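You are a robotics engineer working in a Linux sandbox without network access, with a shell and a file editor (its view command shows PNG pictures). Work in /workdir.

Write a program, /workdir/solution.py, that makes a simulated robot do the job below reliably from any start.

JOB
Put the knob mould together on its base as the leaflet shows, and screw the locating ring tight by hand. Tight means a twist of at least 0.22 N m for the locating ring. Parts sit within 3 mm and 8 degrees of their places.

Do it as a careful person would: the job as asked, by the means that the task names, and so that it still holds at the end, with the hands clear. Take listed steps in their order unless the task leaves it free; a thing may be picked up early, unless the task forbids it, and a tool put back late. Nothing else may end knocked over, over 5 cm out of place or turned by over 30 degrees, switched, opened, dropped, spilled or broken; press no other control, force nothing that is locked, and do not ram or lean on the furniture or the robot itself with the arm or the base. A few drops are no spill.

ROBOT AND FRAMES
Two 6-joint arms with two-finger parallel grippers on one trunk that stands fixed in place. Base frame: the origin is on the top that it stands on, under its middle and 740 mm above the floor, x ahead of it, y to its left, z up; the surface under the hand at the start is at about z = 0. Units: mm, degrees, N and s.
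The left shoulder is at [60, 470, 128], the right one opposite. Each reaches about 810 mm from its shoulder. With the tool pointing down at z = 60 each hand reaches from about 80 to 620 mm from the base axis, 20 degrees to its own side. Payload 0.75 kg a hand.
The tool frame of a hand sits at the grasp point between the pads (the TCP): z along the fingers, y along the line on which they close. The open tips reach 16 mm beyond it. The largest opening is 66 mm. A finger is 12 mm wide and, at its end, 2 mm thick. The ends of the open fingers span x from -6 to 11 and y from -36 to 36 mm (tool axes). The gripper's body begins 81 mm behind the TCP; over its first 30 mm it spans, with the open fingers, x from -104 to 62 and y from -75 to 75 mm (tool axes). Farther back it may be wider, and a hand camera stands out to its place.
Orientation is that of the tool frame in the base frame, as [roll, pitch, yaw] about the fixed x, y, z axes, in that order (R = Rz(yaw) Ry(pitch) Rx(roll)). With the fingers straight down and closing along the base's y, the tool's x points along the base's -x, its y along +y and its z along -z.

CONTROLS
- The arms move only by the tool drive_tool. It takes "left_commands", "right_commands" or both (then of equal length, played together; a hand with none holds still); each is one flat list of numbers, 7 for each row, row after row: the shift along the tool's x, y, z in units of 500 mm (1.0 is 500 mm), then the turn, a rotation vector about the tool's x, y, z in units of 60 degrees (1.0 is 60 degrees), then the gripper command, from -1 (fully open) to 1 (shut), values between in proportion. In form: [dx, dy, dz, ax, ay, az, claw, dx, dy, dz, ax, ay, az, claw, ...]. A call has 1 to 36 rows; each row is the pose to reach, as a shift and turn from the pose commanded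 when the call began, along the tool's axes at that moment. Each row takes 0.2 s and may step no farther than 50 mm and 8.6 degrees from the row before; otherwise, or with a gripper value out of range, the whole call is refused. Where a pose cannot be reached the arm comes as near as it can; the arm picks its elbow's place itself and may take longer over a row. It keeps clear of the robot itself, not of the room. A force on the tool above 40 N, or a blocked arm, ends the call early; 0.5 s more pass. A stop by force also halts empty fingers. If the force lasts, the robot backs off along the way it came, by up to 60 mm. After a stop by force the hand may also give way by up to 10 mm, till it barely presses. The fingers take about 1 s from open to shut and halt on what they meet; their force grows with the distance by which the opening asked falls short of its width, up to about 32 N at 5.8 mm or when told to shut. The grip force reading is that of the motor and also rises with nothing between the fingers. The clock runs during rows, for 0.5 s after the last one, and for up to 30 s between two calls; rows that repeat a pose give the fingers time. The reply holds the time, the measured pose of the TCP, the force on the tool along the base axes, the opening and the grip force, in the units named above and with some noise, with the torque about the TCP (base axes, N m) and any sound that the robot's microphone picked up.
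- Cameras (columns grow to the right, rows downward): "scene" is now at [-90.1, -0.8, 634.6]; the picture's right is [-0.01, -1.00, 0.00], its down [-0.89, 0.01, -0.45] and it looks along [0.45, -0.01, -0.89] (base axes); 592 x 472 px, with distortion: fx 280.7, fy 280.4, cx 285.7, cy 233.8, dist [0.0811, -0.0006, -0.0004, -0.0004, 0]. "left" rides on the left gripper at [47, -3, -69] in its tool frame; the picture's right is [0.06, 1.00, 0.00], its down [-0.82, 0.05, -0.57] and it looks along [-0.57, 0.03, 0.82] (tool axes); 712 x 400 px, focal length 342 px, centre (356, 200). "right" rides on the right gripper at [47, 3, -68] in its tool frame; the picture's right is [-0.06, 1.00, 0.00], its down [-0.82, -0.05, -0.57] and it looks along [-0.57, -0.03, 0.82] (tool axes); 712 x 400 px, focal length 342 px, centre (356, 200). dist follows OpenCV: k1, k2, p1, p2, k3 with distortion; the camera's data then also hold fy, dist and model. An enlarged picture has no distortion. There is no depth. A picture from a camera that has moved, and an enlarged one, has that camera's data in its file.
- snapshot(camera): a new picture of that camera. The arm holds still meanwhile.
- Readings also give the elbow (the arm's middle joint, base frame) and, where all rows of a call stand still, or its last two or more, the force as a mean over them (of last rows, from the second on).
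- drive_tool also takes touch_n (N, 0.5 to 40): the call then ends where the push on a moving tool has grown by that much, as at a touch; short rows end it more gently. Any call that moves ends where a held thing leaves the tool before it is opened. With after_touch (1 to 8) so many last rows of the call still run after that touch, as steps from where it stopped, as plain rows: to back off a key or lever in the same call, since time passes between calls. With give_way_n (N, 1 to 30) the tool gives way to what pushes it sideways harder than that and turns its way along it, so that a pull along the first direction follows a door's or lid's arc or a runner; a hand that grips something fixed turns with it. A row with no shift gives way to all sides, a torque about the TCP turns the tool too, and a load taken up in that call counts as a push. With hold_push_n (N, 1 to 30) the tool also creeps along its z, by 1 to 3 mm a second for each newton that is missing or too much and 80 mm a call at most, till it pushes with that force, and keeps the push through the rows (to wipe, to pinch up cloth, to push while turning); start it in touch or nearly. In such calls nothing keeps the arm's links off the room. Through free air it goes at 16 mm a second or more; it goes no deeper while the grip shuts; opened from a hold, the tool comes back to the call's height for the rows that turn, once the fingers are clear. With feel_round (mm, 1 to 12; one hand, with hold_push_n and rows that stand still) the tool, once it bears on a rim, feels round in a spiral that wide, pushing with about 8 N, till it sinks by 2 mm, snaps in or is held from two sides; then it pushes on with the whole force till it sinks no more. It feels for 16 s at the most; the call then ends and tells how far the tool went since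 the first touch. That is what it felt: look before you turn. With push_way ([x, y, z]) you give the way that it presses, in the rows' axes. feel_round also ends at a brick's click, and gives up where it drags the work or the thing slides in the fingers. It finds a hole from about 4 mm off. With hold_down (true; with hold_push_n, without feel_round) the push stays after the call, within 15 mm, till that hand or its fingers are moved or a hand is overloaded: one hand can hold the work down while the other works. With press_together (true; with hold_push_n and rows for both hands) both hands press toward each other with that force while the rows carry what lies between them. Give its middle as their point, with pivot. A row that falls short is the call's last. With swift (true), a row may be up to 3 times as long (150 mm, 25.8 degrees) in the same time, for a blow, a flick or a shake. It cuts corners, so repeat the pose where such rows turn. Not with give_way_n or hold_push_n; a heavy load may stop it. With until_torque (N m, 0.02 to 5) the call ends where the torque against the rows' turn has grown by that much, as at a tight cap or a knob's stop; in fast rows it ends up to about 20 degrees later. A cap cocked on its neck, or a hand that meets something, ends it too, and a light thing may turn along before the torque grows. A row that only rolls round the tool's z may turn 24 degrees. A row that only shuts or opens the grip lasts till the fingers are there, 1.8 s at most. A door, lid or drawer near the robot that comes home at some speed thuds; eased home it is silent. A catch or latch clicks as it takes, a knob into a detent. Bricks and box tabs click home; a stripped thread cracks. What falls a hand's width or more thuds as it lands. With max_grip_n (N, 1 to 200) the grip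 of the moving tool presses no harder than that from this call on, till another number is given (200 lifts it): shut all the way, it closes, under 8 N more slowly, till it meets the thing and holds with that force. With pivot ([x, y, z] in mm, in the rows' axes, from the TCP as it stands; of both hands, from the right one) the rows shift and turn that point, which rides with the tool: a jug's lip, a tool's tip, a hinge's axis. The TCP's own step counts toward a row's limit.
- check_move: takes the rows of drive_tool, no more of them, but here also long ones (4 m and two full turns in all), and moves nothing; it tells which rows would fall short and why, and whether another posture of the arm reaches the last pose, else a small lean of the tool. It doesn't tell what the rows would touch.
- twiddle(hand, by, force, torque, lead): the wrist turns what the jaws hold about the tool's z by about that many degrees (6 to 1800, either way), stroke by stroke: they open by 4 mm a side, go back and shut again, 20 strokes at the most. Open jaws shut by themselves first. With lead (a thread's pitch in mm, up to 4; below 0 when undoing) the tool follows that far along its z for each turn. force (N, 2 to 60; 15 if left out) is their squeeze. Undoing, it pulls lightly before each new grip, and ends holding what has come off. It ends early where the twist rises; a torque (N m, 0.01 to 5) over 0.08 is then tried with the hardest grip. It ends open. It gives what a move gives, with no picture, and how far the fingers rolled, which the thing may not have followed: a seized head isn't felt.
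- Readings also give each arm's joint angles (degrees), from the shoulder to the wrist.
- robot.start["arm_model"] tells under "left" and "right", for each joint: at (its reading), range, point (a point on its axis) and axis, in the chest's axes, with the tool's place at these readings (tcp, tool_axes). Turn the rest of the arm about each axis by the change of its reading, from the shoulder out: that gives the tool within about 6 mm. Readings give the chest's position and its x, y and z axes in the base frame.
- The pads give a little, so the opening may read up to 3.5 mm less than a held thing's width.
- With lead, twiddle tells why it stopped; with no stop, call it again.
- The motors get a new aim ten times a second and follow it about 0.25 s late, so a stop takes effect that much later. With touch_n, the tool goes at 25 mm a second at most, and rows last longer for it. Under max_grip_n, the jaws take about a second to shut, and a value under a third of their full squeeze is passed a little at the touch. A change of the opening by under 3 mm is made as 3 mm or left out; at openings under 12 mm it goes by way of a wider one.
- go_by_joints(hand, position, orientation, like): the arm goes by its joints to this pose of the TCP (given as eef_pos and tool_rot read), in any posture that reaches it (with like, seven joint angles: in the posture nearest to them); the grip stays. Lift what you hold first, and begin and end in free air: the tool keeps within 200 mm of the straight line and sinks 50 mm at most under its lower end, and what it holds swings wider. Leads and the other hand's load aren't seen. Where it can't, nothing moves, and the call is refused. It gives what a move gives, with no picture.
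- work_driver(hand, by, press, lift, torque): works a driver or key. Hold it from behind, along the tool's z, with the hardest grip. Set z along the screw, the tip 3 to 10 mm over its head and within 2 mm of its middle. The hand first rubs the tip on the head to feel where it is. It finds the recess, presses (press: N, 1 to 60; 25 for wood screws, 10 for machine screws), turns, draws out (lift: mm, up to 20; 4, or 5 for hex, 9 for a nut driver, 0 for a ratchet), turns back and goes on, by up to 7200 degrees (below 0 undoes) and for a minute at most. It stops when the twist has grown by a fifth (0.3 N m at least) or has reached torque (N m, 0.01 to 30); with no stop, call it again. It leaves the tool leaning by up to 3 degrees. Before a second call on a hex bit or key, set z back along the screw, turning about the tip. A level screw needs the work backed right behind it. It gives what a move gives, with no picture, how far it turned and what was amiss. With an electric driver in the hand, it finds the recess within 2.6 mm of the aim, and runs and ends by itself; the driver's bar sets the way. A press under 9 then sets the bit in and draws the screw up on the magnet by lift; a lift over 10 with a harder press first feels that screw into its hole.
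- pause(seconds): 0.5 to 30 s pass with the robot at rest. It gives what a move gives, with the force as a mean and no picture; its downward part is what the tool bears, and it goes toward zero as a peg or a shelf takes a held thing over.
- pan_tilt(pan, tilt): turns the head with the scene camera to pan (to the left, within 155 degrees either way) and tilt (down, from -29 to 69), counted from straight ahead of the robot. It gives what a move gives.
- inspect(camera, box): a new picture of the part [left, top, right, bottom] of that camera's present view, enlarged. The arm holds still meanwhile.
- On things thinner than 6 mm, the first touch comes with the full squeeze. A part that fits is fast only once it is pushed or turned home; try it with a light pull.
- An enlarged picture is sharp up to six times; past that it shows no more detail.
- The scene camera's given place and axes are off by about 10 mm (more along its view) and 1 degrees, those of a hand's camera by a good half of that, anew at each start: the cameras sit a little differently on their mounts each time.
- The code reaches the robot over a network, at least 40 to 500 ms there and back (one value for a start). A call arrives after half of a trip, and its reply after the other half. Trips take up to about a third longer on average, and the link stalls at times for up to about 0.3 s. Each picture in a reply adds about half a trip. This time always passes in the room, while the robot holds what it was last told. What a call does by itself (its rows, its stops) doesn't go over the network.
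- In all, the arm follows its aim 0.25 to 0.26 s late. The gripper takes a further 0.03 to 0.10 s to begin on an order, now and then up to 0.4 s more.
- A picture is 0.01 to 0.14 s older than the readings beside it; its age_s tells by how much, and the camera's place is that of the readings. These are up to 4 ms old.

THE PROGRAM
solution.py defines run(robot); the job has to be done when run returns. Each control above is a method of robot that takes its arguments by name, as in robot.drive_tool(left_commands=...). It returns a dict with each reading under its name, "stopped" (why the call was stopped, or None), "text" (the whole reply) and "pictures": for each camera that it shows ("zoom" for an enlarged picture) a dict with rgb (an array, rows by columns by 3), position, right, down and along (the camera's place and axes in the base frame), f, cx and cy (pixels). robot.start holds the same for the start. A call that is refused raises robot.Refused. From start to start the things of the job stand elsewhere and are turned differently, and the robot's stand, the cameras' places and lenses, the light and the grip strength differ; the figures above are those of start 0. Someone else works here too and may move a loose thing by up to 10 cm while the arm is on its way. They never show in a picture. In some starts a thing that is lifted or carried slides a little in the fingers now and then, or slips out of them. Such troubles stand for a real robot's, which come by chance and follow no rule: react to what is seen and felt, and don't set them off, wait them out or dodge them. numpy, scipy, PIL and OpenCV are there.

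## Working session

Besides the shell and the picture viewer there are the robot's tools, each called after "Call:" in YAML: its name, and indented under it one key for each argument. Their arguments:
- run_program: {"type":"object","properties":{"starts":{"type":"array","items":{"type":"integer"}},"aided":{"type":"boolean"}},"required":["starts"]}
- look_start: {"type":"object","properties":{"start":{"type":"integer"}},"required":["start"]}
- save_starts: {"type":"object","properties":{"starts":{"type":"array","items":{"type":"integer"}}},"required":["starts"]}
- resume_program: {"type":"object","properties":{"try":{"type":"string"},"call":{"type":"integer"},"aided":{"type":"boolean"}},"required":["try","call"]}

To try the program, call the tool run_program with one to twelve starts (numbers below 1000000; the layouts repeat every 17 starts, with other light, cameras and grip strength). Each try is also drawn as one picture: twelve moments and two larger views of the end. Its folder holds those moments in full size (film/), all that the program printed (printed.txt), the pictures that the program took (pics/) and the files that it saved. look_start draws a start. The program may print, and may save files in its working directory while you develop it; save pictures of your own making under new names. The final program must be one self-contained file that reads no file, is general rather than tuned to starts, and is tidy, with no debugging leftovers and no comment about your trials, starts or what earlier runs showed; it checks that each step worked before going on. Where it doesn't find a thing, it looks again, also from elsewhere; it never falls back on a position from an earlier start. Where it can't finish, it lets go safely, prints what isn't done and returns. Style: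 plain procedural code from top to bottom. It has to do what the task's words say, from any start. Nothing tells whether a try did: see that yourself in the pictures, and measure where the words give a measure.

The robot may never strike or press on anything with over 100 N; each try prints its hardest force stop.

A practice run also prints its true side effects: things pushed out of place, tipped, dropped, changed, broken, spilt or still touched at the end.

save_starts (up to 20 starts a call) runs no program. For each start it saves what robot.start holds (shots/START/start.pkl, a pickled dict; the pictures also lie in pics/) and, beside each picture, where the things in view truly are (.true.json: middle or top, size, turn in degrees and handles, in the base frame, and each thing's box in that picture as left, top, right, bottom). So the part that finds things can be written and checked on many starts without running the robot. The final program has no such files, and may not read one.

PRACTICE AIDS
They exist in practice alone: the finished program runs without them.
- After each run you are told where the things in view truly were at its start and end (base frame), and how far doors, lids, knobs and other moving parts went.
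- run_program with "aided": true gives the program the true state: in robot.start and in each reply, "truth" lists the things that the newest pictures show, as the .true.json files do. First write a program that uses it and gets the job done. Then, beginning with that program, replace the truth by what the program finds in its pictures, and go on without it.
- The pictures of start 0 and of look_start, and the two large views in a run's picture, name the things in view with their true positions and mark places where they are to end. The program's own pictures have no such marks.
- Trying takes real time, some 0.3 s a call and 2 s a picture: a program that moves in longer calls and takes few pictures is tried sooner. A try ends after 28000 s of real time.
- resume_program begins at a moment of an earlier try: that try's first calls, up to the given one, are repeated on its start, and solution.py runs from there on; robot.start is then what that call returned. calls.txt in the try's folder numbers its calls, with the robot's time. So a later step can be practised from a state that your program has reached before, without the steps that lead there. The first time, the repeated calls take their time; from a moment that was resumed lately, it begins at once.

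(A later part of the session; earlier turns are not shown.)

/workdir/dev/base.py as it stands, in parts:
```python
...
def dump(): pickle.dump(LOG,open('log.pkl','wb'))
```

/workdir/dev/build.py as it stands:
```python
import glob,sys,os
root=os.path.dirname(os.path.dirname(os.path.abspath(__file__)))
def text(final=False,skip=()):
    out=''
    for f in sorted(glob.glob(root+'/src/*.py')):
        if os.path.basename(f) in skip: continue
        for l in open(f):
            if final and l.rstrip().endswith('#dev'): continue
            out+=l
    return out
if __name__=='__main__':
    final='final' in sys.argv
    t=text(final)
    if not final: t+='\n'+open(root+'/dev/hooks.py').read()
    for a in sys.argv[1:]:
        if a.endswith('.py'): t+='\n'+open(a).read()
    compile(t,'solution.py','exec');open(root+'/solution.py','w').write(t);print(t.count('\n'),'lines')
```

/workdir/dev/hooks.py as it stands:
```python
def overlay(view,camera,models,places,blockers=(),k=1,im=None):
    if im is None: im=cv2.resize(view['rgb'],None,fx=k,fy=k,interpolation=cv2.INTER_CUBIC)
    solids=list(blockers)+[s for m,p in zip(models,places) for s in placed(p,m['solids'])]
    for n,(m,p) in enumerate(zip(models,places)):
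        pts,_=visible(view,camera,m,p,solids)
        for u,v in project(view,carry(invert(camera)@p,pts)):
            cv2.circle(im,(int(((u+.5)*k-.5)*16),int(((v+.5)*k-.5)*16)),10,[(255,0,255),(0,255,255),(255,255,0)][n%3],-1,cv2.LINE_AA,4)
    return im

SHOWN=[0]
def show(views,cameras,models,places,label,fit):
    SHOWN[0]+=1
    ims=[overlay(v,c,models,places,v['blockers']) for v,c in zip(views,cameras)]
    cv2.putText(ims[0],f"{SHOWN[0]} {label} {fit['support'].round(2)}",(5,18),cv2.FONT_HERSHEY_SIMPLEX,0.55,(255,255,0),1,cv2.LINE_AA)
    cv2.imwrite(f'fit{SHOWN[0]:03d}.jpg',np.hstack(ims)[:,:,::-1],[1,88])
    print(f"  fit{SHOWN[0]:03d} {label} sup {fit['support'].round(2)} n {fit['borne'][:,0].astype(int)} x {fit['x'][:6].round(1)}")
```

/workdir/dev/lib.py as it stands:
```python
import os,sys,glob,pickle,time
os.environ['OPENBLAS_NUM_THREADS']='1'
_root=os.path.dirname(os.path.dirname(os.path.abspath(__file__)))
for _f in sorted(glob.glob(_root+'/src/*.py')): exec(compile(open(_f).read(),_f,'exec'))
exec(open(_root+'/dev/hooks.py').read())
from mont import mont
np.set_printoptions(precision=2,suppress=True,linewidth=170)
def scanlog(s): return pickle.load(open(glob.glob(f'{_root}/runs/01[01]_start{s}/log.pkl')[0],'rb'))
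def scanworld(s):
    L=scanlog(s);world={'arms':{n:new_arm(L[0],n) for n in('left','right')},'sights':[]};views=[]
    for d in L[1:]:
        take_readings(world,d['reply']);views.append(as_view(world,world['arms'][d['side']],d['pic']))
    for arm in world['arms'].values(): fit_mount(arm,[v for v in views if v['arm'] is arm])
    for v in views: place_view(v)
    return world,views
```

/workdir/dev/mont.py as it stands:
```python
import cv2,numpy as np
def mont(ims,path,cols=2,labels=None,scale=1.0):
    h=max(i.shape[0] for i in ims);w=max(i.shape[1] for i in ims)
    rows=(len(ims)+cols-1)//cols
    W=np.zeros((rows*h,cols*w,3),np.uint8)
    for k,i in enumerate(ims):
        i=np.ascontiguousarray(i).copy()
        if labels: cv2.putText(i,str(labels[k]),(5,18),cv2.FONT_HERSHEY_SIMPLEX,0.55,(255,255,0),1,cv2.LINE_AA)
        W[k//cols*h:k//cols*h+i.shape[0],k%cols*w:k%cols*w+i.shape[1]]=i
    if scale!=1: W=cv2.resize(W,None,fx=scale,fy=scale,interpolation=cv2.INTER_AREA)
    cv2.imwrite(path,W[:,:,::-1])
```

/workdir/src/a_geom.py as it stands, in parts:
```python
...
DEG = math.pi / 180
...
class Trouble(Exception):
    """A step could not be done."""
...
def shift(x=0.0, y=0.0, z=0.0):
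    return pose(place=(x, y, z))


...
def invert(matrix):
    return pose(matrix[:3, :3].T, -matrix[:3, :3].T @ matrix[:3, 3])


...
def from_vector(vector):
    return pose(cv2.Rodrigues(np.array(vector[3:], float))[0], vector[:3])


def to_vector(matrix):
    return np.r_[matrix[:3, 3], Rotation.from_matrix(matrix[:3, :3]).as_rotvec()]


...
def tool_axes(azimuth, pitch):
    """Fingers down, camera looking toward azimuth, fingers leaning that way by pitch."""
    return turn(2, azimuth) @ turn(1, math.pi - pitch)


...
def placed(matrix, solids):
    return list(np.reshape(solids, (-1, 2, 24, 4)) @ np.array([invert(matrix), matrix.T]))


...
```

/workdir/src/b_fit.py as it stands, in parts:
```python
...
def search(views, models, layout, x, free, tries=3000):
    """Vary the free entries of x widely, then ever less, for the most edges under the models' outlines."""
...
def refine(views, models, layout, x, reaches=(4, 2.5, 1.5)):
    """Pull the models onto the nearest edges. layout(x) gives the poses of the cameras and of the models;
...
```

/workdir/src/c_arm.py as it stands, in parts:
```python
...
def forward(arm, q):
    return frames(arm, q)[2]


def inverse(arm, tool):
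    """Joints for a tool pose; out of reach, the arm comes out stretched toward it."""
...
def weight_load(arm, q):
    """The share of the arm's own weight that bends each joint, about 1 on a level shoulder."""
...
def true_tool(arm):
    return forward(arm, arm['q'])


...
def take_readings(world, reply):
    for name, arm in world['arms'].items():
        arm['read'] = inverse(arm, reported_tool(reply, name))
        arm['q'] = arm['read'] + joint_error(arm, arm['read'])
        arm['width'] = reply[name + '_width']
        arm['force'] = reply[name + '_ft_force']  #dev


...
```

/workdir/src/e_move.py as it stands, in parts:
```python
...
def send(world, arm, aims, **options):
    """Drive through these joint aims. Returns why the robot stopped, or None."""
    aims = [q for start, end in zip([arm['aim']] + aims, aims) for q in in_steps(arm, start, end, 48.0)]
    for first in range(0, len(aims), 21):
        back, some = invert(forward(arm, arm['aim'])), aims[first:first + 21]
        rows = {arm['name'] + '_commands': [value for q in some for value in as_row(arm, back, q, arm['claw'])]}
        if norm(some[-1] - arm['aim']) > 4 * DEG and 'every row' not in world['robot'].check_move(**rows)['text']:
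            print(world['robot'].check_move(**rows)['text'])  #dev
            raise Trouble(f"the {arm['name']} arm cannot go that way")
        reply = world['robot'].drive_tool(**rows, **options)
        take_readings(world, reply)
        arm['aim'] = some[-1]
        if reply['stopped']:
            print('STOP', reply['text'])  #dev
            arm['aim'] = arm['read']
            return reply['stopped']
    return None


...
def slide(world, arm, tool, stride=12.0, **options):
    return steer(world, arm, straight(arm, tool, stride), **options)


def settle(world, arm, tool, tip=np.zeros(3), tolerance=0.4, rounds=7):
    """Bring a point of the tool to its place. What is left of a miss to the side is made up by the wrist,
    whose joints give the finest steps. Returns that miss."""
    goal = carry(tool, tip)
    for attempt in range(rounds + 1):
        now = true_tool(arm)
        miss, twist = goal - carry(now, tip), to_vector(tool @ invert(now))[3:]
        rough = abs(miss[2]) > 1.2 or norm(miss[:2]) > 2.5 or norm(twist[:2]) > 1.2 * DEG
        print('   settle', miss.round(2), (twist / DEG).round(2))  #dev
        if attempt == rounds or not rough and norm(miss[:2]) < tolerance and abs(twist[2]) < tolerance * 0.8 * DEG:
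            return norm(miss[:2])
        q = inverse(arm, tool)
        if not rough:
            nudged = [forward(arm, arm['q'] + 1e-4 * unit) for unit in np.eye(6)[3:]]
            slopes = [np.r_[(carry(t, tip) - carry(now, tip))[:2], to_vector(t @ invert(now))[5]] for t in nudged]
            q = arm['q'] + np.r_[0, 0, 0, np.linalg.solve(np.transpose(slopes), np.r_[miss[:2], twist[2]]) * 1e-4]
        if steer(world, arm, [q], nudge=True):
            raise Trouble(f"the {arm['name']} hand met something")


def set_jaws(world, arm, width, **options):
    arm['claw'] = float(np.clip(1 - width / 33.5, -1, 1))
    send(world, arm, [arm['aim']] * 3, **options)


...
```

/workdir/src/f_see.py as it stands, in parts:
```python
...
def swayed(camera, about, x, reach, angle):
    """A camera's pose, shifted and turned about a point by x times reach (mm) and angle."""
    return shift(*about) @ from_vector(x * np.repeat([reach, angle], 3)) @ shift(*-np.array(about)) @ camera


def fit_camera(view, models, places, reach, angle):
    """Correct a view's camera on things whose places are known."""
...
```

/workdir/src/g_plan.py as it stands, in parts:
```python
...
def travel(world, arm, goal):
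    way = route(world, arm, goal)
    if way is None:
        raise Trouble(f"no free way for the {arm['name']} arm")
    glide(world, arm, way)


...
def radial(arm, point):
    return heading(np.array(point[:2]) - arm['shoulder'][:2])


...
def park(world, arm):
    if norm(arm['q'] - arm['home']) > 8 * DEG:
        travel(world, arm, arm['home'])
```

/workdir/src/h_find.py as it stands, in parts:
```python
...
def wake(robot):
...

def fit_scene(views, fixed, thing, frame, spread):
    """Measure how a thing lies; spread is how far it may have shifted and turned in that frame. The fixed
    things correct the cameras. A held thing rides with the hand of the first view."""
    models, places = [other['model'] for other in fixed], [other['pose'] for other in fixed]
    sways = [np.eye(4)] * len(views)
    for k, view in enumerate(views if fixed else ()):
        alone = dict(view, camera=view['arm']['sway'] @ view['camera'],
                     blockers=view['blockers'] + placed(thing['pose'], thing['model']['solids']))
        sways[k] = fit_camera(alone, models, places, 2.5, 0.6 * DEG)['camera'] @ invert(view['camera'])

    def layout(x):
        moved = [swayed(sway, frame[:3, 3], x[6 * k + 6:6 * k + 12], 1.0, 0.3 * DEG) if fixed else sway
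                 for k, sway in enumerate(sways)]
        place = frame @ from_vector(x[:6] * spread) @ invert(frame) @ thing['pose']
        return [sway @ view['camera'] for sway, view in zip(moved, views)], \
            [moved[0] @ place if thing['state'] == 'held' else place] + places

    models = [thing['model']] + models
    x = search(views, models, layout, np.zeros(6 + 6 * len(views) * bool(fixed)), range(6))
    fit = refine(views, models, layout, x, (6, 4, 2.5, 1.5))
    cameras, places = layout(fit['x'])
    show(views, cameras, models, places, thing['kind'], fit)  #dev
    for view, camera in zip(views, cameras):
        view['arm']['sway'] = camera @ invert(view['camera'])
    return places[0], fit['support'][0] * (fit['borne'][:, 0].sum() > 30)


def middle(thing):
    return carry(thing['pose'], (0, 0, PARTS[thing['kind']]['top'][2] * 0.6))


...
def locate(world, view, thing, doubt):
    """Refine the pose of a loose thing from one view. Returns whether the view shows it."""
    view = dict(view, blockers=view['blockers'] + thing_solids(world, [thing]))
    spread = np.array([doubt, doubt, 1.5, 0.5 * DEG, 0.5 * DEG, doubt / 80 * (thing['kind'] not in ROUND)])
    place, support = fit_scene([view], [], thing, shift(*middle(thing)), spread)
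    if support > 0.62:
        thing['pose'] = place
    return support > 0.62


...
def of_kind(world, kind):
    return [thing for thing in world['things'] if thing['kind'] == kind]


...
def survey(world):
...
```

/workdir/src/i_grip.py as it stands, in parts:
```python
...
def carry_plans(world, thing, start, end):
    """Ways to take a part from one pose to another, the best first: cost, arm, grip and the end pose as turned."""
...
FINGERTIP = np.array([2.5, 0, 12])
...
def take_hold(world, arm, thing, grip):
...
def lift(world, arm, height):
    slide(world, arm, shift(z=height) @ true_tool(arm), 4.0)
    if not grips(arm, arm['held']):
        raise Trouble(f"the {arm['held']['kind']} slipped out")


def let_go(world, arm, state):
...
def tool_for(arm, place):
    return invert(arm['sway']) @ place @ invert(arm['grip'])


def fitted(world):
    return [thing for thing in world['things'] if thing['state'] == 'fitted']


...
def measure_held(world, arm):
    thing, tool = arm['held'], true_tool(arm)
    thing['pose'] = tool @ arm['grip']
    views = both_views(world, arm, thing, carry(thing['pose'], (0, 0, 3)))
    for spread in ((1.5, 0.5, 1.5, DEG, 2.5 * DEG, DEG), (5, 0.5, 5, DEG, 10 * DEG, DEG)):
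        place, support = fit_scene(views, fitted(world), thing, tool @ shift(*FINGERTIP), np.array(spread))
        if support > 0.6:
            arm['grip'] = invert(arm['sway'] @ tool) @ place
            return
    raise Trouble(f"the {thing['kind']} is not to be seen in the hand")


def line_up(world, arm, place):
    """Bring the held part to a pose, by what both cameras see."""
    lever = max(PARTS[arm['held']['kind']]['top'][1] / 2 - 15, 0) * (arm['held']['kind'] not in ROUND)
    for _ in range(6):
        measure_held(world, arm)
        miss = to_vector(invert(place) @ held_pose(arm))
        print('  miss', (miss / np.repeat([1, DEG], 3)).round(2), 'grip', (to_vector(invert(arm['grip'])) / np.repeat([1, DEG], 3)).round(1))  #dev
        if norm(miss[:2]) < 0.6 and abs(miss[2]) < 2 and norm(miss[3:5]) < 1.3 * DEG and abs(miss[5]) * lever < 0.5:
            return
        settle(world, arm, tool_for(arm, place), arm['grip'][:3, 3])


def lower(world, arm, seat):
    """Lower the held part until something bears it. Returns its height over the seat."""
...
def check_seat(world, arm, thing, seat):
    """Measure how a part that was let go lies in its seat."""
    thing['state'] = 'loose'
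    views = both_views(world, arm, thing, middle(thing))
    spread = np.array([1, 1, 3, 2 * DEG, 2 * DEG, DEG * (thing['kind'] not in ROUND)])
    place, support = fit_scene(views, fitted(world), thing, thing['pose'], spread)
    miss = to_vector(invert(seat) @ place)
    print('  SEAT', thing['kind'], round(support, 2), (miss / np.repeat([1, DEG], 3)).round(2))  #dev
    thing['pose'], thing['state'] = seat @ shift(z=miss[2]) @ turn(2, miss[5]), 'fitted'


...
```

View /tmp/m1.png

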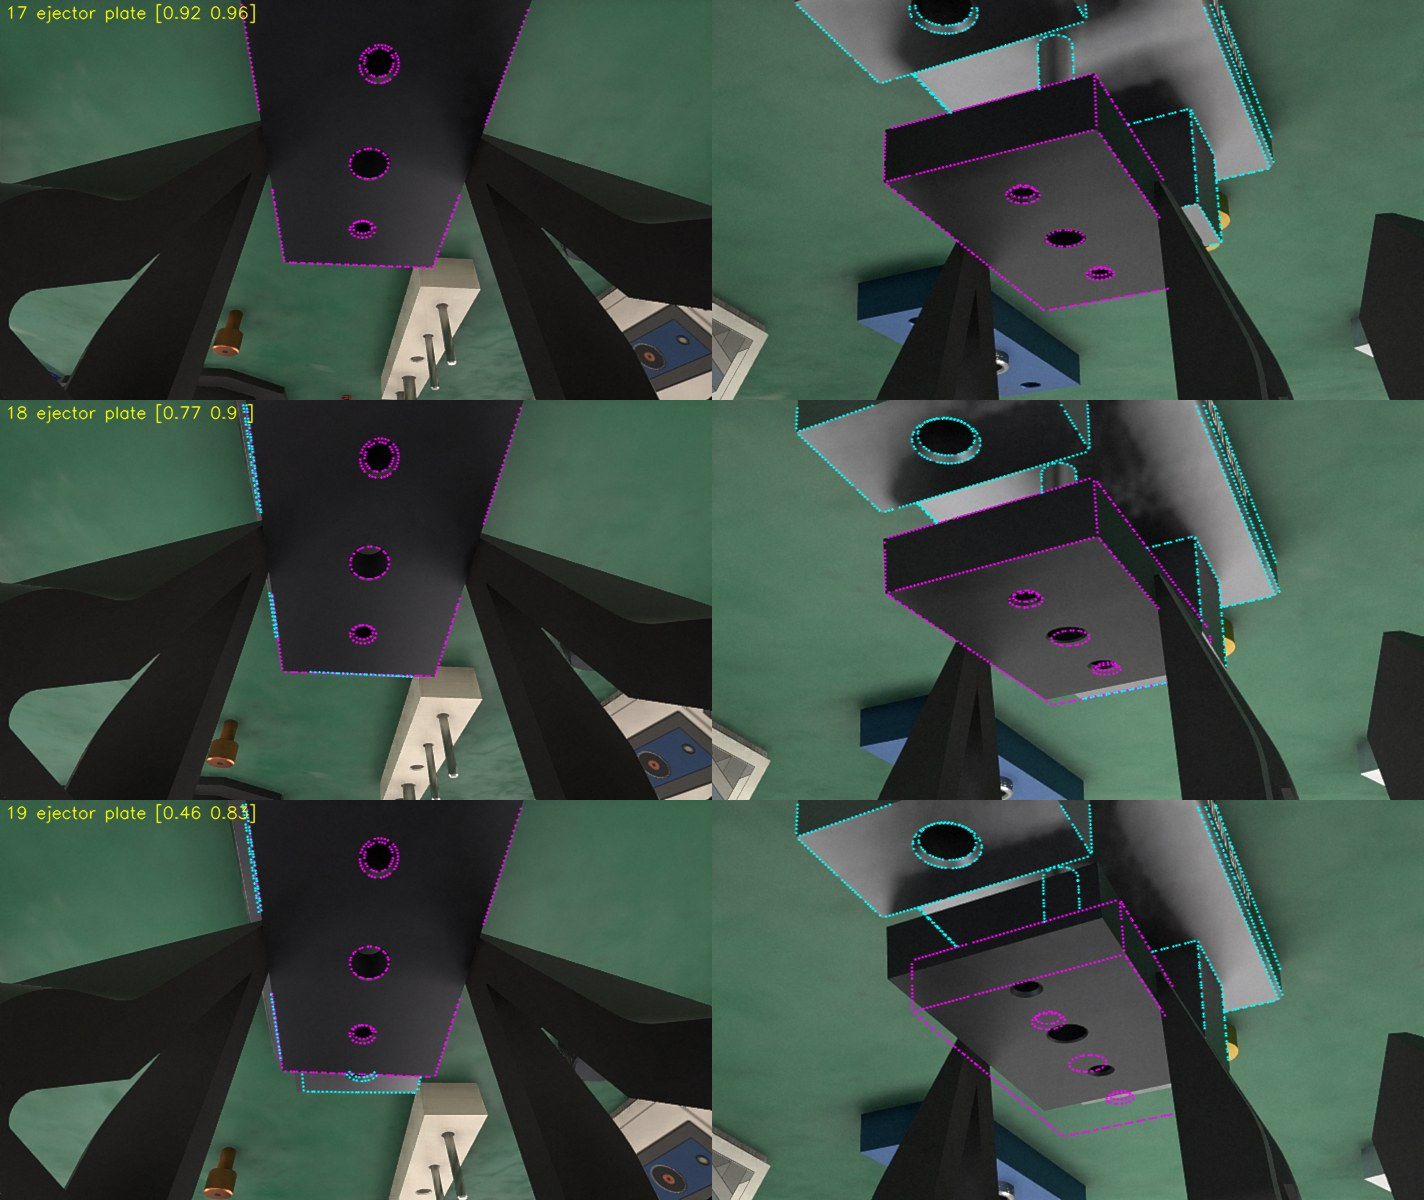

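```bash
cd /workdir && python - <<'E'
p='/workdir/src/h_find.py';s=open(p).read()
a=s.index('def fit_scene');b=s.index('def middle')
s=s[:a]+'''def fit_alone(view, thing, frame, spread):
    """Fit a thing to one view; spread is how far it may have shifted and turned in that frame."""
    def layout(x):
        return [view['camera']], [frame @ from_vector(x * spread) @ invert(frame) @ thing['pose']]
    x = search([view], [thing['model']], layout, np.zeros(6), range(6))
    fit = refine([view], [thing['model']], layout, x, (6, 4, 2.5, 1.5))
    fit['pose'] = layout(fit['x'])[1][0]
    return fit


def fit_scene(views, fixed, thing, frame, spread):
    """Measure how a thing lies among fixed ones, from the working hand's view and the watching hand's.
    A held thing rides with the working hand. Returns its pose and how well the views bear it out."""
    held = thing['state'] == 'held'
    models, places = [other['model'] for other in fixed], [other['pose'] for other in fixed]
    sways, x = [view['arm']['sway'] for view in views], np.zeros(18)
    for k in range(held, 2):
        alone = dict(views[k], camera=sways[k] @ views[k]['camera'],
                     blockers=views[k]['blockers'] + placed(thing['pose'], thing['model']['solids']))
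        sways[k] = fit_camera(alone, models, places, 2.5, 0.6 * DEG)['camera'] @ invert(views[k]['camera'])

    def layout(x):
        moved = [swayed(sway, frame[:3, 3], x[6 * k + 6:6 * k + 12], 1.5, 0.4 * DEG) for k, sway in enumerate(sways)]
        place = frame @ from_vector(x[:6] * spread) @ invert(frame) @ thing['pose']
        return [sway @ view['camera'] for sway, view in zip(moved, views)], [moved[0] @ place if held else place] + places

    models = [thing['model']] + models
    if held:
        x[:6] = fit_alone(views[0], thing, frame, spread)['x']
    x = search(views, models, layout, x, [0, 2, 4, 6, 7, 8, 9, 10, 11] if held else range(6))
    fit = refine(views, models, layout, x, (6, 4, 2.5, 1.5))
    cameras, poses = layout(fit['x'])
    show(views, cameras, models, poses, thing['kind'], fit)  #dev
    support = min(fit['borne'][:, 0].sum() / max(fit['sought'][:, 0].sum(), 50), fit['borne'][1].sum() / max(fit['sought'][1].sum(), 100))
    if support > 0.65:
        for view, camera in zip(views, cameras):
            view['arm']['sway'] = camera @ invert(view['camera'])
        return poses[0]
    return None


'''+s[b:]
s=s.replace("""    place, support = fit_scene([view], [], thing, shift(*middle(thing)), spread)
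    if support > 0.62:
        thing['pose'] = place
    return support > 0.62
""","""    fit = fit_alone(view, thing, shift(*middle(thing)), spread)
    show([view], [view['camera']], [thing['model']], [fit['pose']], thing['kind'], fit)  #dev
    if fit['support'][0] < 0.62 or fit['borne'].sum() < 40:
        return False
    thing['pose'] = fit['pose']
    return True
""")
s=s.replace("Returns its pose and how well the views bear it out.","Returns its pose, or None if the views do not bear it out.")
open(p,'w').write(s)
p='/workdir/src/i_grip.py';s=open(p).read()
s=s.replace("""        place, support = fit_scene(views, fitted(world), thing, tool @ shift(*FINGERTIP), np.array(spread))
        if support > 0.6:""","""        place = fit_scene(views, fitted(world), thing, tool @ shift(*FINGERTIP), np.array(spread))
        if place is not None:""")
s=s.replace("    place, support = fit_scene(views, fitted(world), thing, thing['pose'], spread)\n","    place = fit_scene(views, fitted(world), thing, thing['pose'], spread)\n    if place is None: raise Trouble('not seen')\n").replace("round(support, 2), ","")
s=s.replace("'grip', (to_vector(invert(arm['grip'])) / np.repeat([1, DEG], 3)).round(1))","'in hand', arm['grip'][:3, 3].round(1), (arm['grip'][:2, 2] / DEG).round(1))")
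open(p,'w').write(s)
p='/workdir/src/e_move.py';s=open(p).read()
s=s.replace("""        take_readings(world, reply)
        arm['aim'] = some[-1]
""","""        before = arm['read']  #dev
        take_readings(world, reply)
        LOG.append((arm['name'], arm['held'] and arm['held']['kind'], arm['aim'], np.array(some), before, arm['read'], reply[arm['name'] + '_ft_force'], reply[arm['name'] + '_ft_torque']))  #dev
        arm['aim'] = some[-1]
""")
open(p,'w').write(s)
E
cat >> dev/hooks.py <<'E'
LOG=[]
E
cat > dev/load_main.py <<'E'
import pickle,time,os,resource,traceback
def run(robot):
    np.set_printoptions(precision=2,suppress=True,linewidth=170)
    world=wake(robot);survey(world);rng=np.random.default_rng(0)
    for arm in world['arms'].values(): park(world,arm)
    try:
        for kind in('ejector plate','core plate','cavity plate','locating ring'):
            thing=of_kind(world,kind)[0];home=thing['pose']
            _,arm,grip,seat=carry_plans(world,thing,thing['pose'],world['base']['pose']@shift(z=66))[0]
            take_hold(world,arm,thing,grip);home=thing['pose'];lift(world,arm,50)
            for site in(seat@shift(z=50),home@shift(z=70)):
                travel(world,arm,inverse(arm,tool_for(arm,site)))
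                for k in range(10): slide(world,arm,tool_for(arm,site@shift(*rng.uniform(-9,9,2),rng.uniform(5,15)*(-1)**k)))
            settle(world,arm,tool_for(arm,home@shift(z=20)));print('SETDOWN',kind,len(LOG));lower(world,arm,home);let_go(world,arm,'loose');park(world,arm)
        for arm in world['arms'].values():
            set_jaws(world,arm,0);B=world['base']['pose']
            t=B@shift(15,arm['side']*64,48)@tool_axes(radial(arm,B[:3,3]),20*DEG)@shift(-6,0,-16)
            travel(world,arm,inverse(arm,shift(z=25)@t));settle(world,arm,shift(z=8)@t);print('PRESS',len(LOG))
            for z in(3,0,-3,-6,-9,-12,-15,-20,-25,-30,-35,-40):
                st=slide(world,arm,shift(z=z)@t,2.0,learn=False);print(z,(true_tool(arm)[:3,3]-t[:3,3]).round(1),(to_vector(true_tool(arm)@invert(t))[3:]/DEG).round(1),arm['force'])
                if st: break
            slide(world,arm,shift(z=40)@t);park(world,arm)
    except Trouble as e: print('TROUBLE',e)
    pickle.dump((LOG,{k:{a:b for a,b in v.items() if a!='held'} for k,v in world['arms'].items()}),open('log.pkl','wb'))
E
sed -i 's/^    print(f"  fit{SHOWN/    if len(views)>1 or fit["support"][0]<0.75: print(f"  fit{SHOWN/' dev/hooks.py
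sed -i "s/^        print('   settle'/        if VERBOSE: print('   settle'/" src/e_move.py; echo "VERBOSE=0" >> dev/hooks.py
python dev/build.py dev/load_main.py
```

```text
1445 lines
```

Call:
run_program:
  starts: [0,8,12]

```text
start 0: the program ran to its end; ended at 343 s after 269 calls; force stops 0; side effects: none; picture: runs/015_start0/film.png
truly, at the start (base frame, mm): ejector plate middle [193.0, 216.0, 7.0], turned 9.0 degrees; core plate middle [106.0, 329.0, 9.0], turned -161.0 degrees; cavity plate middle [382.0, 236.0, 14.0], turned -90.0 degrees; ejector pin middle [305.0, -155.0, 34.0], turned -90.0 degrees; guide pillar middle [305.0, -305.0, 37.0], turned -90.0 degrees; return spring middle [385.0, -171.0, 10.0], turned 83.0 degrees; core insert middle [233.0, 149.0, 10.0], turned -77.0 degrees; ejector pin middle [305.0, -205.0, 34.0], turned -90.0 degrees; guide pillar middle [305.0, -355.0, 37.0], turned -90.0 degrees; return spring middle [245.0, -460.0, 10.0], turned -128.0 degrees; core insert middle [323.0, -69.0, 10.0], turned -75.0 degrees; sprue bush middle [138.0, -226.0, 18.0], turned -146.0 degrees; locating ring middle [384.0, -82.0, 10.0], turned -32.0 degrees; mould base middle [240.0, 10.0, 24.0], turned -90.0 degrees; mould leaflet middle [553.0, -38.0, 133.0], turned -98.0 degrees
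truly, at the end (base frame, mm): ejector plate middle [205.0, 224.0, 7.0], turned -6.0 degrees; core plate middle [106.0, 329.0, 9.0], turned -161.0 degrees; cavity plate middle [382.0, 236.0, 14.0], turned -90.0 degrees; ejector pin middle [305.0, -155.0, 34.0], turned -90.0 degrees; guide pillar middle [305.0, -305.0, 37.0], turned -90.0 degrees; return spring middle [385.0, -171.0, 10.0], turned 83.0 degrees; core insert middle [233.0, 149.0, 10.0], turned -77.0 degrees; ejector pin middle [305.0, -205.0, 34.0], turned -90.0 degrees; guide pillar middle [305.0, -355.0, 37.0], turned -90.0 degrees; return spring middle [245.0, -460.0, 10.0], turned -128.0 degrees; core insert middle [323.0, -69.0, 10.0], turned -75.0 degrees; sprue bush middle [138.0, -226.0, 18.0], turned -146.0 degrees; locating ring middle [384.0, -82.0, 10.0], turned -32.0 degrees; blue test plug middle [174.0, 636.0, 6.0], turned 0.0 degrees; mould base middle [240.0, 10.0, 24.0], turned -90.0 degrees; red test plug middle [222.0, 636.0, 6.0], turned 0.0 degrees
  grip width 53.9
STOP clock: 314.2
left_eef_pos: [201.3, 214.6, 92.3]
left_tool_rot: [179.8, 13.8, -176.2]
left_ft_force: [0.1, 1.2, -1.9]
left_mean force: [3.17, -7.23, -1.31]
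left_ft_torque: [-0.25, -0.01, -0.03]
left_width: 0.0
left_gripper_force: 25.2
left_joint angles: [70.1, -8.5, 0.0, 127.9, -15.8, 57.9, 82.0]
left_elbow: [65.1, 456.1, 434.0]
right_eef_pos: [234.9, -358.9, 315.0]
right_tool_rot: [-178.5, 1.9, -152.0]
right_ft_force: [-0.7, -0.6, -0.8]
right_mean force: [0.57, 0.58, 0.04]
right_ft_torque: [0.0, 0.09, 0.01]
right_width: 66.0
right_gripper_force: 0.0
right_joint angles: [34.1, -27.2, 0.0, 99.3, -1.7, 106.2, 5.5]
right_elbow: [-9.9, -516.9, 422.0]
left joints allow a turn about the tool's z of: [250.0, -90.0]
chest position: [0.0, -0.3, 128.1]
chest axes: [[1.0, 0.0, 0.0], [0.0, 1.0, 0.0], [0.0, 0.0, 1.0]]
head pan, tilt: [-0.7, 63.1]
stopped in row 5 (left hand): the held thing left the tool; the commanded pose is now the measured one
SETDOWN ejector plate 92
  lower 15.3 [-0.2 -0.4 17.7 -0.2  0.2 -0.1] [0.6, -0.8, 4.4] 0.0
  lower 10.3 [-0.7 -0.4 11.8 -0.2 -0.1  0.1] [-0.4, -2.2, 4.7] 0.0
  lower 5.3 [-0.4 -0.3  9.9 -0.2  0.   0. ] [-1.8, 1.4, 19.7] 0.0
  lower 0.3 [-2.1 -0.8  9.9 -0.4  0.5 -0.3] [-6.1, 4.5, 34.4] 0.0
left hand would fall short: row 4, 5, 6, 7 (row 4: the arm would meet the robot's body; short by 7.0 mm and 0.0 degrees; no clear posture reaches the last pose from here; it does with the tool turned by [6.0, 13.0, 5.0] degrees about the base axes)
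TROUBLE the left arm cannot go that way

start 8: the program ran to its end; ended at 219 s after 217 calls; force stops 1, the hardest at 40 N; side effects: km ejector is still touched; picture: runs/015_start8/film.png
truly, at the start (base frame, mm): core plate middle [343.0, 243.0, 9.0], turned -96.0 degrees; cavity plate middle [425.0, 196.0, 14.0], turned -90.0 degrees; ejector pin middle [355.0, -205.0, 34.0], turned -90.0 degrees; guide pillar middle [355.0, -355.0, 37.0], turned -90.0 degrees; ejector pin middle [355.0, -255.0, 34.0], turned -90.0 degrees; guide pillar middle [355.0, -405.0, 37.0], turned -90.0 degrees; sprue bush middle [297.0, -171.0, 18.0], turned -45.0 degrees; locating ring middle [262.0, -245.0, 10.0], turned -151.0 degrees; mould base middle [290.0, -40.0, 24.0], turned -90.0 degrees; mould leaflet middle [609.0, -81.0, 133.0], turned -94.0 degrees
truly, at the end (base frame, mm): ejector plate middle [303.0, 4.0, 102.0], turned 97.0 degrees; core plate middle [343.0, 243.0, 9.0], turned -96.0 degrees; ejector pin middle [355.0, -205.0, 34.0], turned -90.0 degrees; guide pillar middle [355.0, -355.0, 37.0], turned -90.0 degrees; return spring middle [108.0, -203.0, 10.0], turned 139.0 degrees; core insert middle [191.0, 67.0, 10.0], turned 142.0 degrees; ejector pin middle [355.0, -255.0, 34.0], turned -90.0 degrees; guide pillar middle [355.0, -405.0, 37.0], turned -90.0 degrees; return spring middle [474.0, -36.0, 10.0], turned 0.0 degrees; core insert middle [171.0, -362.0, 10.0], turned 43.0 degrees; sprue bush middle [297.0, -171.0, 18.0], turned -45.0 degrees; locating ring middle [262.0, -245.0, 10.0], turned -151.0 degrees; mould base middle [290.0, -40.0, 24.0], turned -90.0 degrees; mould leaflet middle [609.0, -81.0,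 133.0], turned -94.0 degrees
  grip width 53.8
STOP clock: 218.6
left_eef_pos: [299.9, -1.0, 121.1]
left_tool_rot: [-176.1, 6.2, 96.1]
left_ft_force: [-5.4, 7.7, -8.3]
left_ft_torque: [0.22, -0.02, -0.04]
left_width: 53.8
left_gripper_force: 32.4
left_joint angles: [60.7, 33.4, 0.0, 61.7, 6.1, 80.8, -24.2]
left_elbow: [165.1, 282.9, 345.9]
right_eef_pos: [233.8, -358.1, 312.8]
right_tool_rot: [-179.9, 1.7, -149.5]
right_ft_force: [-0.4, -1.6, -0.6]
right_ft_torque: [0.08, 0.04, 0.04]
right_width: 66.0
right_gripper_force: 0.1
right_joint angles: [32.9, -27.4, 0.0, 99.8, -0.2, 106.0, 2.3]
right_elbow: [-11.1, -516.0, 421.9]
left joints allow a turn about the tool's z of: [150.0, -200.0]
chest position: [0.1, 0.0, 128.0]
chest axes: [[1.0, 0.0001, 0.0], [-0.0001, 1.0, 0.0], [0.0, 0.0, 1.0]]
stops so far: 1, the hardest at 40 N
stopped in row 5 (left hand): the force on the tool passed its limit at 40 N (the readings are from after the stop); the commanded pose is now the measured one
TROUBLE the left arm met something

start 12: the program ran to its end; ended at 662 s after 521 calls; force stops 1, the hardest at 41 N; side effects: none; picture: runs/015_start12/film.png
truly, at the start (base frame, mm): ejector plate middle [197.0, 346.0, 7.0], turned 22.0 degrees; core plate middle [327.0, 398.0, 9.0], turned -92.0 degrees; cavity plate middle [458.0, 481.0, 14.0], turned -170.0 degrees; ejector pin middle [355.0, -5.0, 34.0], turned -90.0 degrees; guide pillar middle [355.0, -155.0, 37.0], turned -90.0 degrees; ejector pin middle [355.0, -55.0, 34.0], turned -90.0 degrees; guide pillar middle [355.0, -205.0, 37.0], turned -90.0 degrees; return spring middle [282.0, -131.0, 10.0], turned -136.0 degrees; sprue bush middle [370.0, 36.0, 18.0], turned -155.0 degrees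; locating ring middle [470.0, -242.0, 10.0], turned 64.0 degrees; mould base middle [290.0, 160.0, 24.0], turned -90.0 degrees; mould leaflet middle [547.0, 102.0, 133.0], turned -81.0 degrees; hot end leaflet middle [639.0, -460.0, 133.0], turned -90.0 degrees
truly, at the end (base frame, mm): ejector plate middle [198.0, 349.0, 7.0], turned 23.0 degrees; core plate middle [327.0, 399.0, 9.0], turned -92.0 degrees; cavity plate middle [463.0, 482.0, 14.0], turned -169.0 degrees; ejector pin middle [355.0, -5.0, 34.0], turned -90.0 degrees; return spring middle [213.0, -78.0, 10.0], turned 72.0 degrees; core insert middle [160.0, -195.0, 10.0], turned 2.0 degrees; return spring middle [282.0, -131.0, 10.0], turned -136.0 degrees; core insert middle [132.0, 32.0, 10.0], turned -138.0 degrees; sprue bush middle [370.0, 36.0, 18.0], turned -155.0 degrees; locating ring middle [473.0, -240.0, 10.0], turned 63.0 degrees; mould base middle [290.0, 160.0, 24.0], turned -90.0 degrees; wide nozzle middle [350.0, -730.0, 251.0], turned -90.0 degrees; screw-on guard middle [350.0, -730.0, 160.0], turned -90.0 degrees; stripped gun body middle [350.0, -665.0, 75.0], turned -90.0 degrees
5.9] 53.9
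  grip width 40.9
SETDOWN locating ring 226
  lower 15.1 [-0.3  0.4 16.4  0.1 -0.1 -0.1] [1.1, -0.1, 2.3] 40.9
  lower 10.1 [-0.1  0.  10.4  0.   0.  -0.2] [1.5, 0.3, 3.2] 40.9
  lower 5.1 [-0.3  0.3  5.7  0.2  0.1 -0.2] [1.8, 0.3, 2.6] 40.9
  lower 0.1 [-0.5  0.3  1.5  0.2 -0.  -0.1] [1.9, -0.1, 1.7] 40.9
  lower -4.9 [ 1.7  1.5 -0.8  0.5 -0.1 -0.5] [-10.3, -2.9, 6.0] 40.9
  lower -9.9 [ 3.1  1.7 -0.9  0.8 -0.4 -0.9] [-3.1, -1.1, 11.5] 40.9
PRESS 242
3 [ 1.2 -0.2  3.4] [-0.3 -0.1  0.1] [0.2, -0.7, 4.3]
0 [2.  0.7 1.3] [ 0.1 -0.4  0. ] [-2.8, 3.7, 5.7]
-3 [ 1.9 -0.1  1.2] [-0.6 -0.4  0.1] [-0.7, 2.3, 19.4]
-6 [ 3.  -0.9  1.1] [-0.7 -0.9 -0. ] [-2.6, 3.7, 23.3]
-9 [ 3.8 -1.8  0.9] [-1.2 -1.1  0.5] [-5.3, 6.8, 23.1]
-12 [ 4.6 -2.8  1.1] [-1.6 -1.4  0.2] [-5.7, 8.5, 27.4]
-15 [ 5.  -3.3  1.3] [-1.7 -2.1 -0.3] [-9.1, 10.0, 33.5]
STOP clock: 589.4
left_eef_pos: [310.5, 218.3, 67.2]
left_tool_rot: [178.8, 23.7, 126.5]
left_ft_force: [-1.0, 1.7, -0.3]
left_ft_torque: [-0.1, -0.2, 0.0]
left_width: 9.9
left_gripper_force: 0.0
left_joint angles: [43.6, -4.4, 0.0, 131.7, 5.7, 29.3, -14.1]
left_elbow: [87.1, 445.1, 431.8]
right_eef_pos: [225.4, -354.5, 312.2]
right_tool_rot: [177.2, 1.4, -152.7]
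right_ft_force: [-0.5, 0.0, -1.0]
right_ft_torque: [-0.03, -0.06, 0.0]
right_width: 60.9
right_gripper_force: 0.1
right_joint angles: [32.3, -28.3, 0.0, 100.6, 2.8, 106.1, 5.7]
right_elbow: [-15.8, -518.1, 420.1]
left joints allow a turn about the tool's z of: [160.0, -190.0]
chest position: [0.1, -0.0, 128.0]
chest axes: [[1.0, -0.0001, 0.0], [0.0001, 1.0, 0.0], [0.0, 0.0, 1.0]]
stops so far: 1, the hardest at 41 N
stopped in row 15 (left hand): the force on the tool passed its limit at 41 N (the readings are from after the stop); the commanded pose is now the measured one
-20 [ 7.9 -3.8  1.6] [-2.5 -2.5  0.4] [-1.0, 1.7, -0.3]
PRESS 261
3 [-1.3 -0.8  1.9] [-0.1  0.1 -0.1] [3.4, 7.7, 11.4]
0 [0.4 0.6 1.9] [ 0.2 -0.  -0. ] [-7.0, -14.4, 0.2]
-3 [0.4 0.9 1.9] [ 0.5 -0.2 -0.1] [5.4, 10.3, 14.7]
-6 [0.6 0.9 1.8] [ 0.8 -0.  -0.1] [-4.5, -9.0, 7.7]
-9 [0.4 1.2 1.9] [ 1.  -0.4 -0.2] [4.2, 4.8, 17.0]
-12 [0.6 1.3 2. ] [ 1.2 -0.5  0.1] [-1.9, -2.7, 14.5]
-15 [0.8 1.6 2. ] [ 1.7 -0.5 -0. ] [-4.3, -9.6, 13.8]
-20 [1.  2.6 2. ] [ 1.9 -0.7 -0.1] [0.4, -3.2, 20.8]
-25 [0.9 3.  2. ] [ 2.1 -1.2  0.1] [-1.6, -5.4, 24.2]
-30 [1.3 3.5 1.9] [ 2.8 -1.   0.1] [-6.9, -14.3, 21.9]
-35 [2.  5.5 2.1] [ 3.4 -1.5  0. ] [-7.7, -17.7, 20.9]
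-40 [2.  5.5 2. ] [ 3.8 -1.5 -0.1] [-9.2, -20.4, 24.2]
```

```bash
cd /workdir && cat > dev/t19.py <<'E'
from lib import *
def jac(arm,q):
    t=forward(arm,q);J=[]
    for u in np.eye(6):
        n=forward(arm,q+1e-5*u);J.append(np.r_[(n[:3,3]-t[:3,3])/1000,to_vector(n@invert(t))[3:]]/1e-5)
    return np.array(J).T
R=[]
for s in(0,8,12):
    LOG,arms=pickle.load(open(f'runs/015_start{s}/log.pkl','rb'))
    for name,held,a0,aims,b,r,F,T in LOG:
        arm=arms[name];tau=jac(arm,r).T@np.r_[F,T];R.append((s,name,held,aims[-1]-r,tau,weight_load(arm,r),r-b,jac(arm,r).T@np.r_[0,0,-9.81,0,0,0],r))
if __name__=='__main__':
  for j in range(6):
    X=np.array([[x[3][j],x[5][j],1] for x in R]);y=np.array([x[4][j] for x in R]);w=np.ones(len(y))
    for _ in range(10):
        c=np.linalg.lstsq(X*w[:,None],y*w,rcond=None)[0];r=y-X@c;w=1/np.sqrt(1+(r/np.median(abs(r))/2)**2)
    print(j,'tau = K*lag + g*load + c',c,'res',np.median(abs(r)).round(3),'of',np.median(abs(y)).round(3))
  LOG,arms=pickle.load(open(f'runs/015_start8/log.pkl','rb'))
  n,h,a0,aims,b,r,F,T=LOG[-1];print(a0/DEG,b/DEG);print(aims/DEG);print(r/DEG)
E
python dev/t19.py; tail -5 runs/015_start8/calls.txt | cut -c1-200
```

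```text
0 tau = K*lag + g*load + c [-17.96   0.     0.01] res 0.195 of 0.215
1 tau = K*lag + g*load + c [-40.5    0.82  -0.36] res 0.886 of 1.038
2 tau = K*lag + g*load + c [-184.42   -9.06    2.92] res 1.291 of 2.265
3 tau = K*lag + g*load + c [-5.13  1.28  0.02] res 0.118 of 0.118
4 tau = K*lag + g*load + c [-10.13  -1.01  -0.17] res 0.773 of 0.807
5 tau = K*lag + g*load + c [-0.34  0.   -0.  ] res 0.024 of 0.023
[-64.93 -43.9   45.94  -6.66  75.64  27.34] [-64.73 -43.01  46.33  -6.66  75.78  27.69]
[[ -64.6   -46.91   44.16   -6.63   77.15   27.36]
 [ -61.87  -51.99   47.94   -6.27   79.46   25.03]
 [ -59.14  -57.08   51.72   -5.92   81.77   22.71]
 [ -56.41  -62.16   55.51   -5.56   84.07   20.39]
 [ -53.68  -67.25   59.29   -5.21   86.38   18.06]
 [ -50.95  -72.33   63.07   -4.85   88.69   15.74]
 [ -48.22  -77.41   66.86   -4.5    90.99   13.42]
 [ -45.49  -82.5    70.64   -4.15   93.3    11.09]
 [ -42.76  -87.58   74.42   -3.79   95.6     8.77]
 [ -40.02  -92.67   78.21   -3.44   97.91    6.44]
 [ -37.29  -97.75   81.99   -3.08  100.22    4.12]
 [ -34.56 -102.84   85.77   -2.73  102.52    1.8 ]
 [ -31.83 -107.92   89.56   -2.37  104.83   -0.53]
 [ -36.26 -107.21   92.26   -2.72  100.61    1.92]
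 [ -40.69 -106.5    94.96   -3.07   96.38    4.37]
 [ -45.12 -105.79   97.67   -3.41   92.16    6.82]
 [ -49.55 -105.08  100.37   -3.76   87.93    9.27]
 [ -53.98 -104.37  103.07   -4.11   83.71   11.72]
 [ -58.41 -103.66  105.78   -4.46   79.49   14.17]
 [ -62.84 -102.94  108.48   -4.8    75.26   16.62]
 [ -67.27 -102.23  111.18   -5.15   71.04   19.07]]
[-60.74 -45.42  50.52  -6.1   80.78  24.13]
213 215.2 s drive_tool
214 215.3 s check_move
215 217.1 s drive_tool
216 217.3 s check_move
217 218.6 s drive_tool
```

View /workdir/runs/015_start8/film.png

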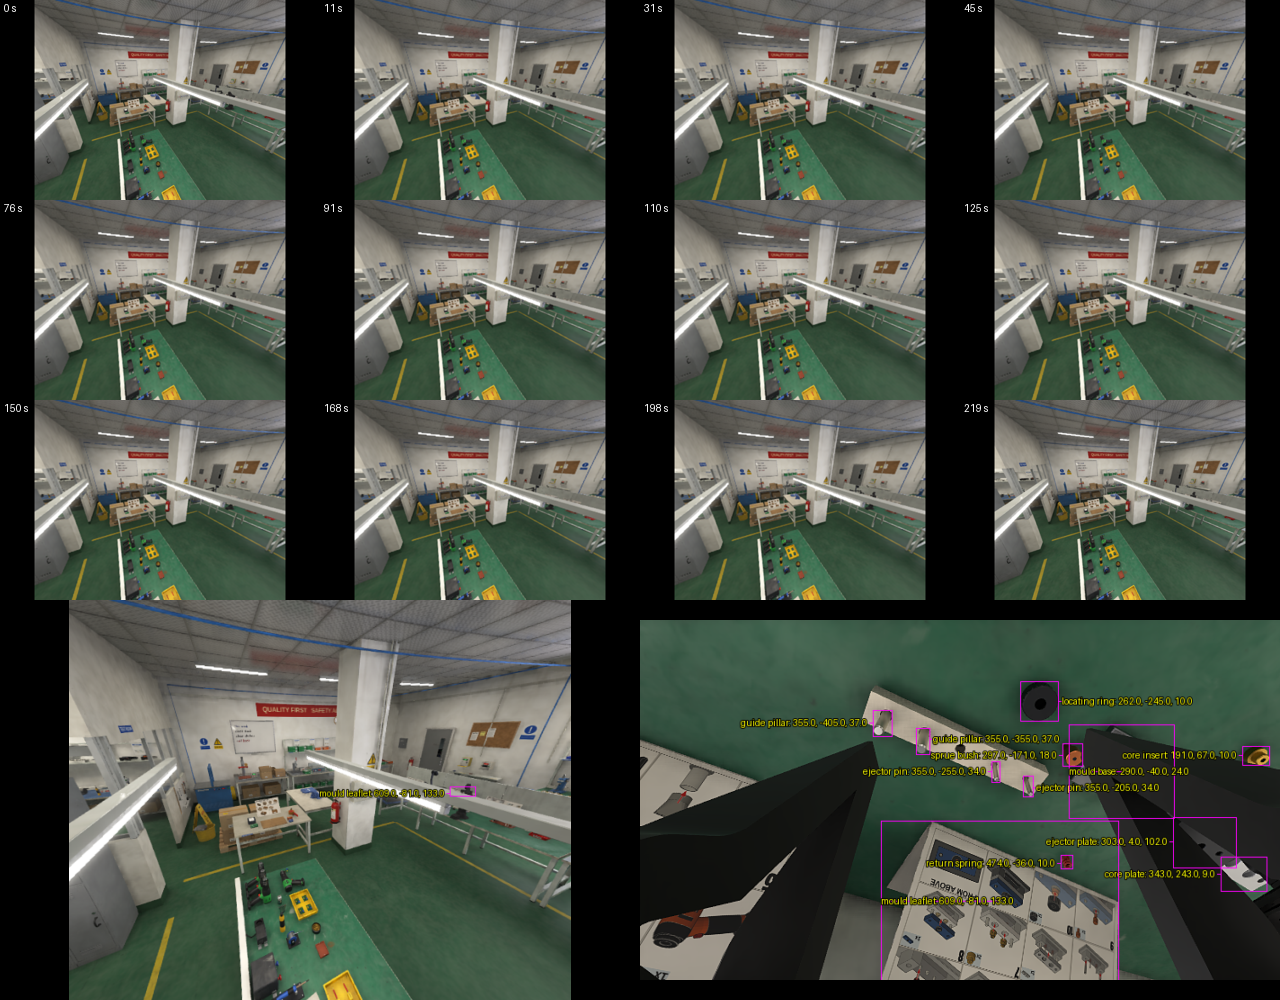

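```bash
cd /workdir && cat > /tmp/a.py <<'E'
import sys;sys.path.insert(0,'dev')
from t19 import *
for j in(0,1,2,4):
  for way in(-1,1):
    out=f'j{j} way {way}: '
    for held in(None,'ejector plate','core plate','cavity plate','locating ring'):
        D=[x for x in R if x[2]==held and x[6][j]*way>0.4*DEG and abs(x[6][j])<12*DEG]
        if len(D)<3: continue
        lag=np.array([x[3][j] for x in D])/DEG;ld=np.array([x[5][j] for x in D]);pl=np.array([x[7][j] for x in D])
        m=np.array([[-0.15,-3.7,-2.1,0,-0.22,0],[0.15,0,0,0,0.22,0]])[(way+1)//2,j];r=lag-(m*ld if j in(1,2) else m)
        out+=f"{str(held)[:6]} n{len(D)} {np.median(r):.2f}±{np.median(abs(r-np.median(r))):.2f} (tau/kg {np.median(pl):.1f}) | "
    print(out)
for j in (1,2):
  for x in R:
    if x[0]==12 and x[2]=='ejector plate': print(j,round(x[6][j]/DEG,1),round(x[3][j]/DEG,2),round(x[5][j],2),end=' ; ')
  print()
E
python /tmp/a.py
```

```text
j0 way -1: None n43 0.03±0.10 (tau/kg 0.0) | ejecto n20 -0.04±0.14 (tau/kg 0.0) | core p n10 0.03±0.14 (tau/kg 0.0) | cavity n5 0.13±0.11 (tau/kg 0.0) | locati n7 0.08±0.02 (tau/kg 0.0) | 
j0 way 1: None n43 -0.03±0.09 (tau/kg 0.0) | ejecto n24 -0.04±0.11 (tau/kg 0.0) | core p n8 -0.03±0.09 (tau/kg 0.0) | cavity n8 0.02±0.12 (tau/kg 0.0) | locati n9 0.02±0.07 (tau/kg 0.0) | 
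j1 way -1: None n53 -0.14±0.20 (tau/kg 3.2) | ejecto n23 -0.66±0.17 (tau/kg 2.9) | core p n9 -0.40±0.18 (tau/kg 2.7) | cavity n12 -0.43±0.16 (tau/kg 3.8) | locati n12 0.14±0.13 (tau/kg 5.5) | 
j1 way 1: None n48 0.02±0.24 (tau/kg 3.3) | ejecto n27 -0.24±0.39 (tau/kg 2.9) | core p n15 0.36±0.21 (tau/kg 2.7) | cavity n14 0.01±0.17 (tau/kg 3.9) | locati n13 -0.44±0.10 (tau/kg 4.5) | 
j2 way -1: None n24 0.04±0.23 (tau/kg 3.1) | ejecto n25 -0.18±0.12 (tau/kg 3.1) | core p n10 0.78±0.35 (tau/kg 2.7) | cavity n9 0.81±0.07 (tau/kg 3.1) | locati n11 0.08±0.10 (tau/kg 3.2) | 
j2 way 1: None n69 0.12±0.19 (tau/kg 2.8) | ejecto n31 -0.20±0.17 (tau/kg 3.0) | core p n10 0.59±0.22 (tau/kg 2.6) | cavity n9 0.67±0.09 (tau/kg 3.0) | locati n9 0.07±0.15 (tau/kg 3.2) | 
j4 way -1: None n93 0.01±0.25 (tau/kg 0.1) | ejecto n39 -0.01±0.10 (tau/kg 0.1) | core p n18 -1.04±0.12 (tau/kg 0.0) | cavity n17 -0.96±0.15 (tau/kg 0.3) | locati n13 0.06±0.08 (tau/kg -0.1) | 
j4 way 1: None n45 -0.07±0.17 (tau/kg -0.3) | ejecto n29 -0.11±0.14 (tau/kg 0.2) | core p n12 -1.24±0.08 (tau/kg 0.1) | cavity n11 -1.09±0.13 (tau/kg 0.3) | locati n11 -0.22±0.13 (tau/kg 0.0) | 
1 -8.1 -1.47 0.16 ; 1 29.1 -0.32 0.55 ; 1 0.8 -0.55 0.56 ; 1 -1.9 -2.54 0.53 ; 1 -0.0 -2.68 0.54 ; 1 1.5 -0.51 0.55 ; 1 0.7 -0.53 0.57 ; 1 -2.2 -2.63 0.53 ; 1 0.2 -0.42 0.54 ; 1 0.1 -0.49 0.54 ; 1 0.3 -0.56 0.55 ; 1 1.1 -0.27 0.55 ; 1 -32.7 -1.6 0.15 ; 1 -1.2 -1.7 0.14 ; 1 0.2 0.06 0.14 ; 1 -1.6 -1.08 0.13 ; 1 3.1 0.15 0.15 ; 1 -2.0 -1.46 0.14 ; 1 1.0 -0.09 0.14 ; 1 -0.0 -0.12 0.15 ; 1 0.7 0.55 0.15 ; 1 -1.0 -1.04 0.15 ; 1 0.1 0.11 0.14 ; 1 7.3 0.5 0.17 ; 1 0.1 -0.52 0.17 ; 1 -0.1 -0.41 0.17 ; 1 0.0 -0.49 0.17 ; 1 -0.0 -0.45 0.17 ; 1 0.1 -0.54 0.18 ; 1 -0.0 -0.42 0.18 ; 1 1.7 -0.2 0.19 ; 1 0.7 0.12 0.19 ; 1 1.4 -0.22 0.2 ; 1 0.8 0.0 0.2 ; 1 0.3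 0.78 0.2 ; 1 0.0 1.91 0.2 ; 
2 -5.3 -0.98 0.33 ; 2 -42.9 -1.16 0.39 ; 2 -1.9 -1.07 0.39 ; 2 5.9 -0.38 0.38 ; 2 -5.3 -0.91 0.39 ; 2 1.5 -0.21 0.38 ; 2 -4.5 -0.96 0.39 ; 2 7.3 -0.22 0.38 ; 2 -3.6 -1.02 0.39 ; 2 3.8 -0.75 0.38 ; 2 -6.3 -0.78 0.39 ; 2 3.7 -0.5 0.38 ; 2 38.9 0.02 0.36 ; 2 0.2 -0.15 0.36 ; 2 1.6 -0.06 0.36 ; 2 -3.0 -1.08 0.37 ; 2 2.5 -0.36 0.35 ; 2 -1.8 -1.1 0.36 ; 2 3.0 -0.02 0.35 ; 2 -4.7 -1.05 0.36 ; 2 3.2 -0.42 0.35 ; 2 -2.4 -1.21 0.36 ; 2 2.9 0.0 0.36 ; 2 5.4 -0.35 0.31 ; 2 0.0 -0.66 0.31 ; 2 -0.0 -0.6 0.31 ; 2 -0.1 -0.57 0.31 ; 2 -0.0 -0.6 0.31 ; 2 -0.1 -0.59 0.31 ; 2 0.0 -0.67 0.31 ; 2 0.2 -0.09 0.3 ; 2 0.6 -0.12 0.29 ; 2 0.4 0.01 0.29 ; 2 0.6 -0.1 0.28 ; 2 0.0 0.34 0.28 ; 2 0.0 0.77 0.28 ; 
```

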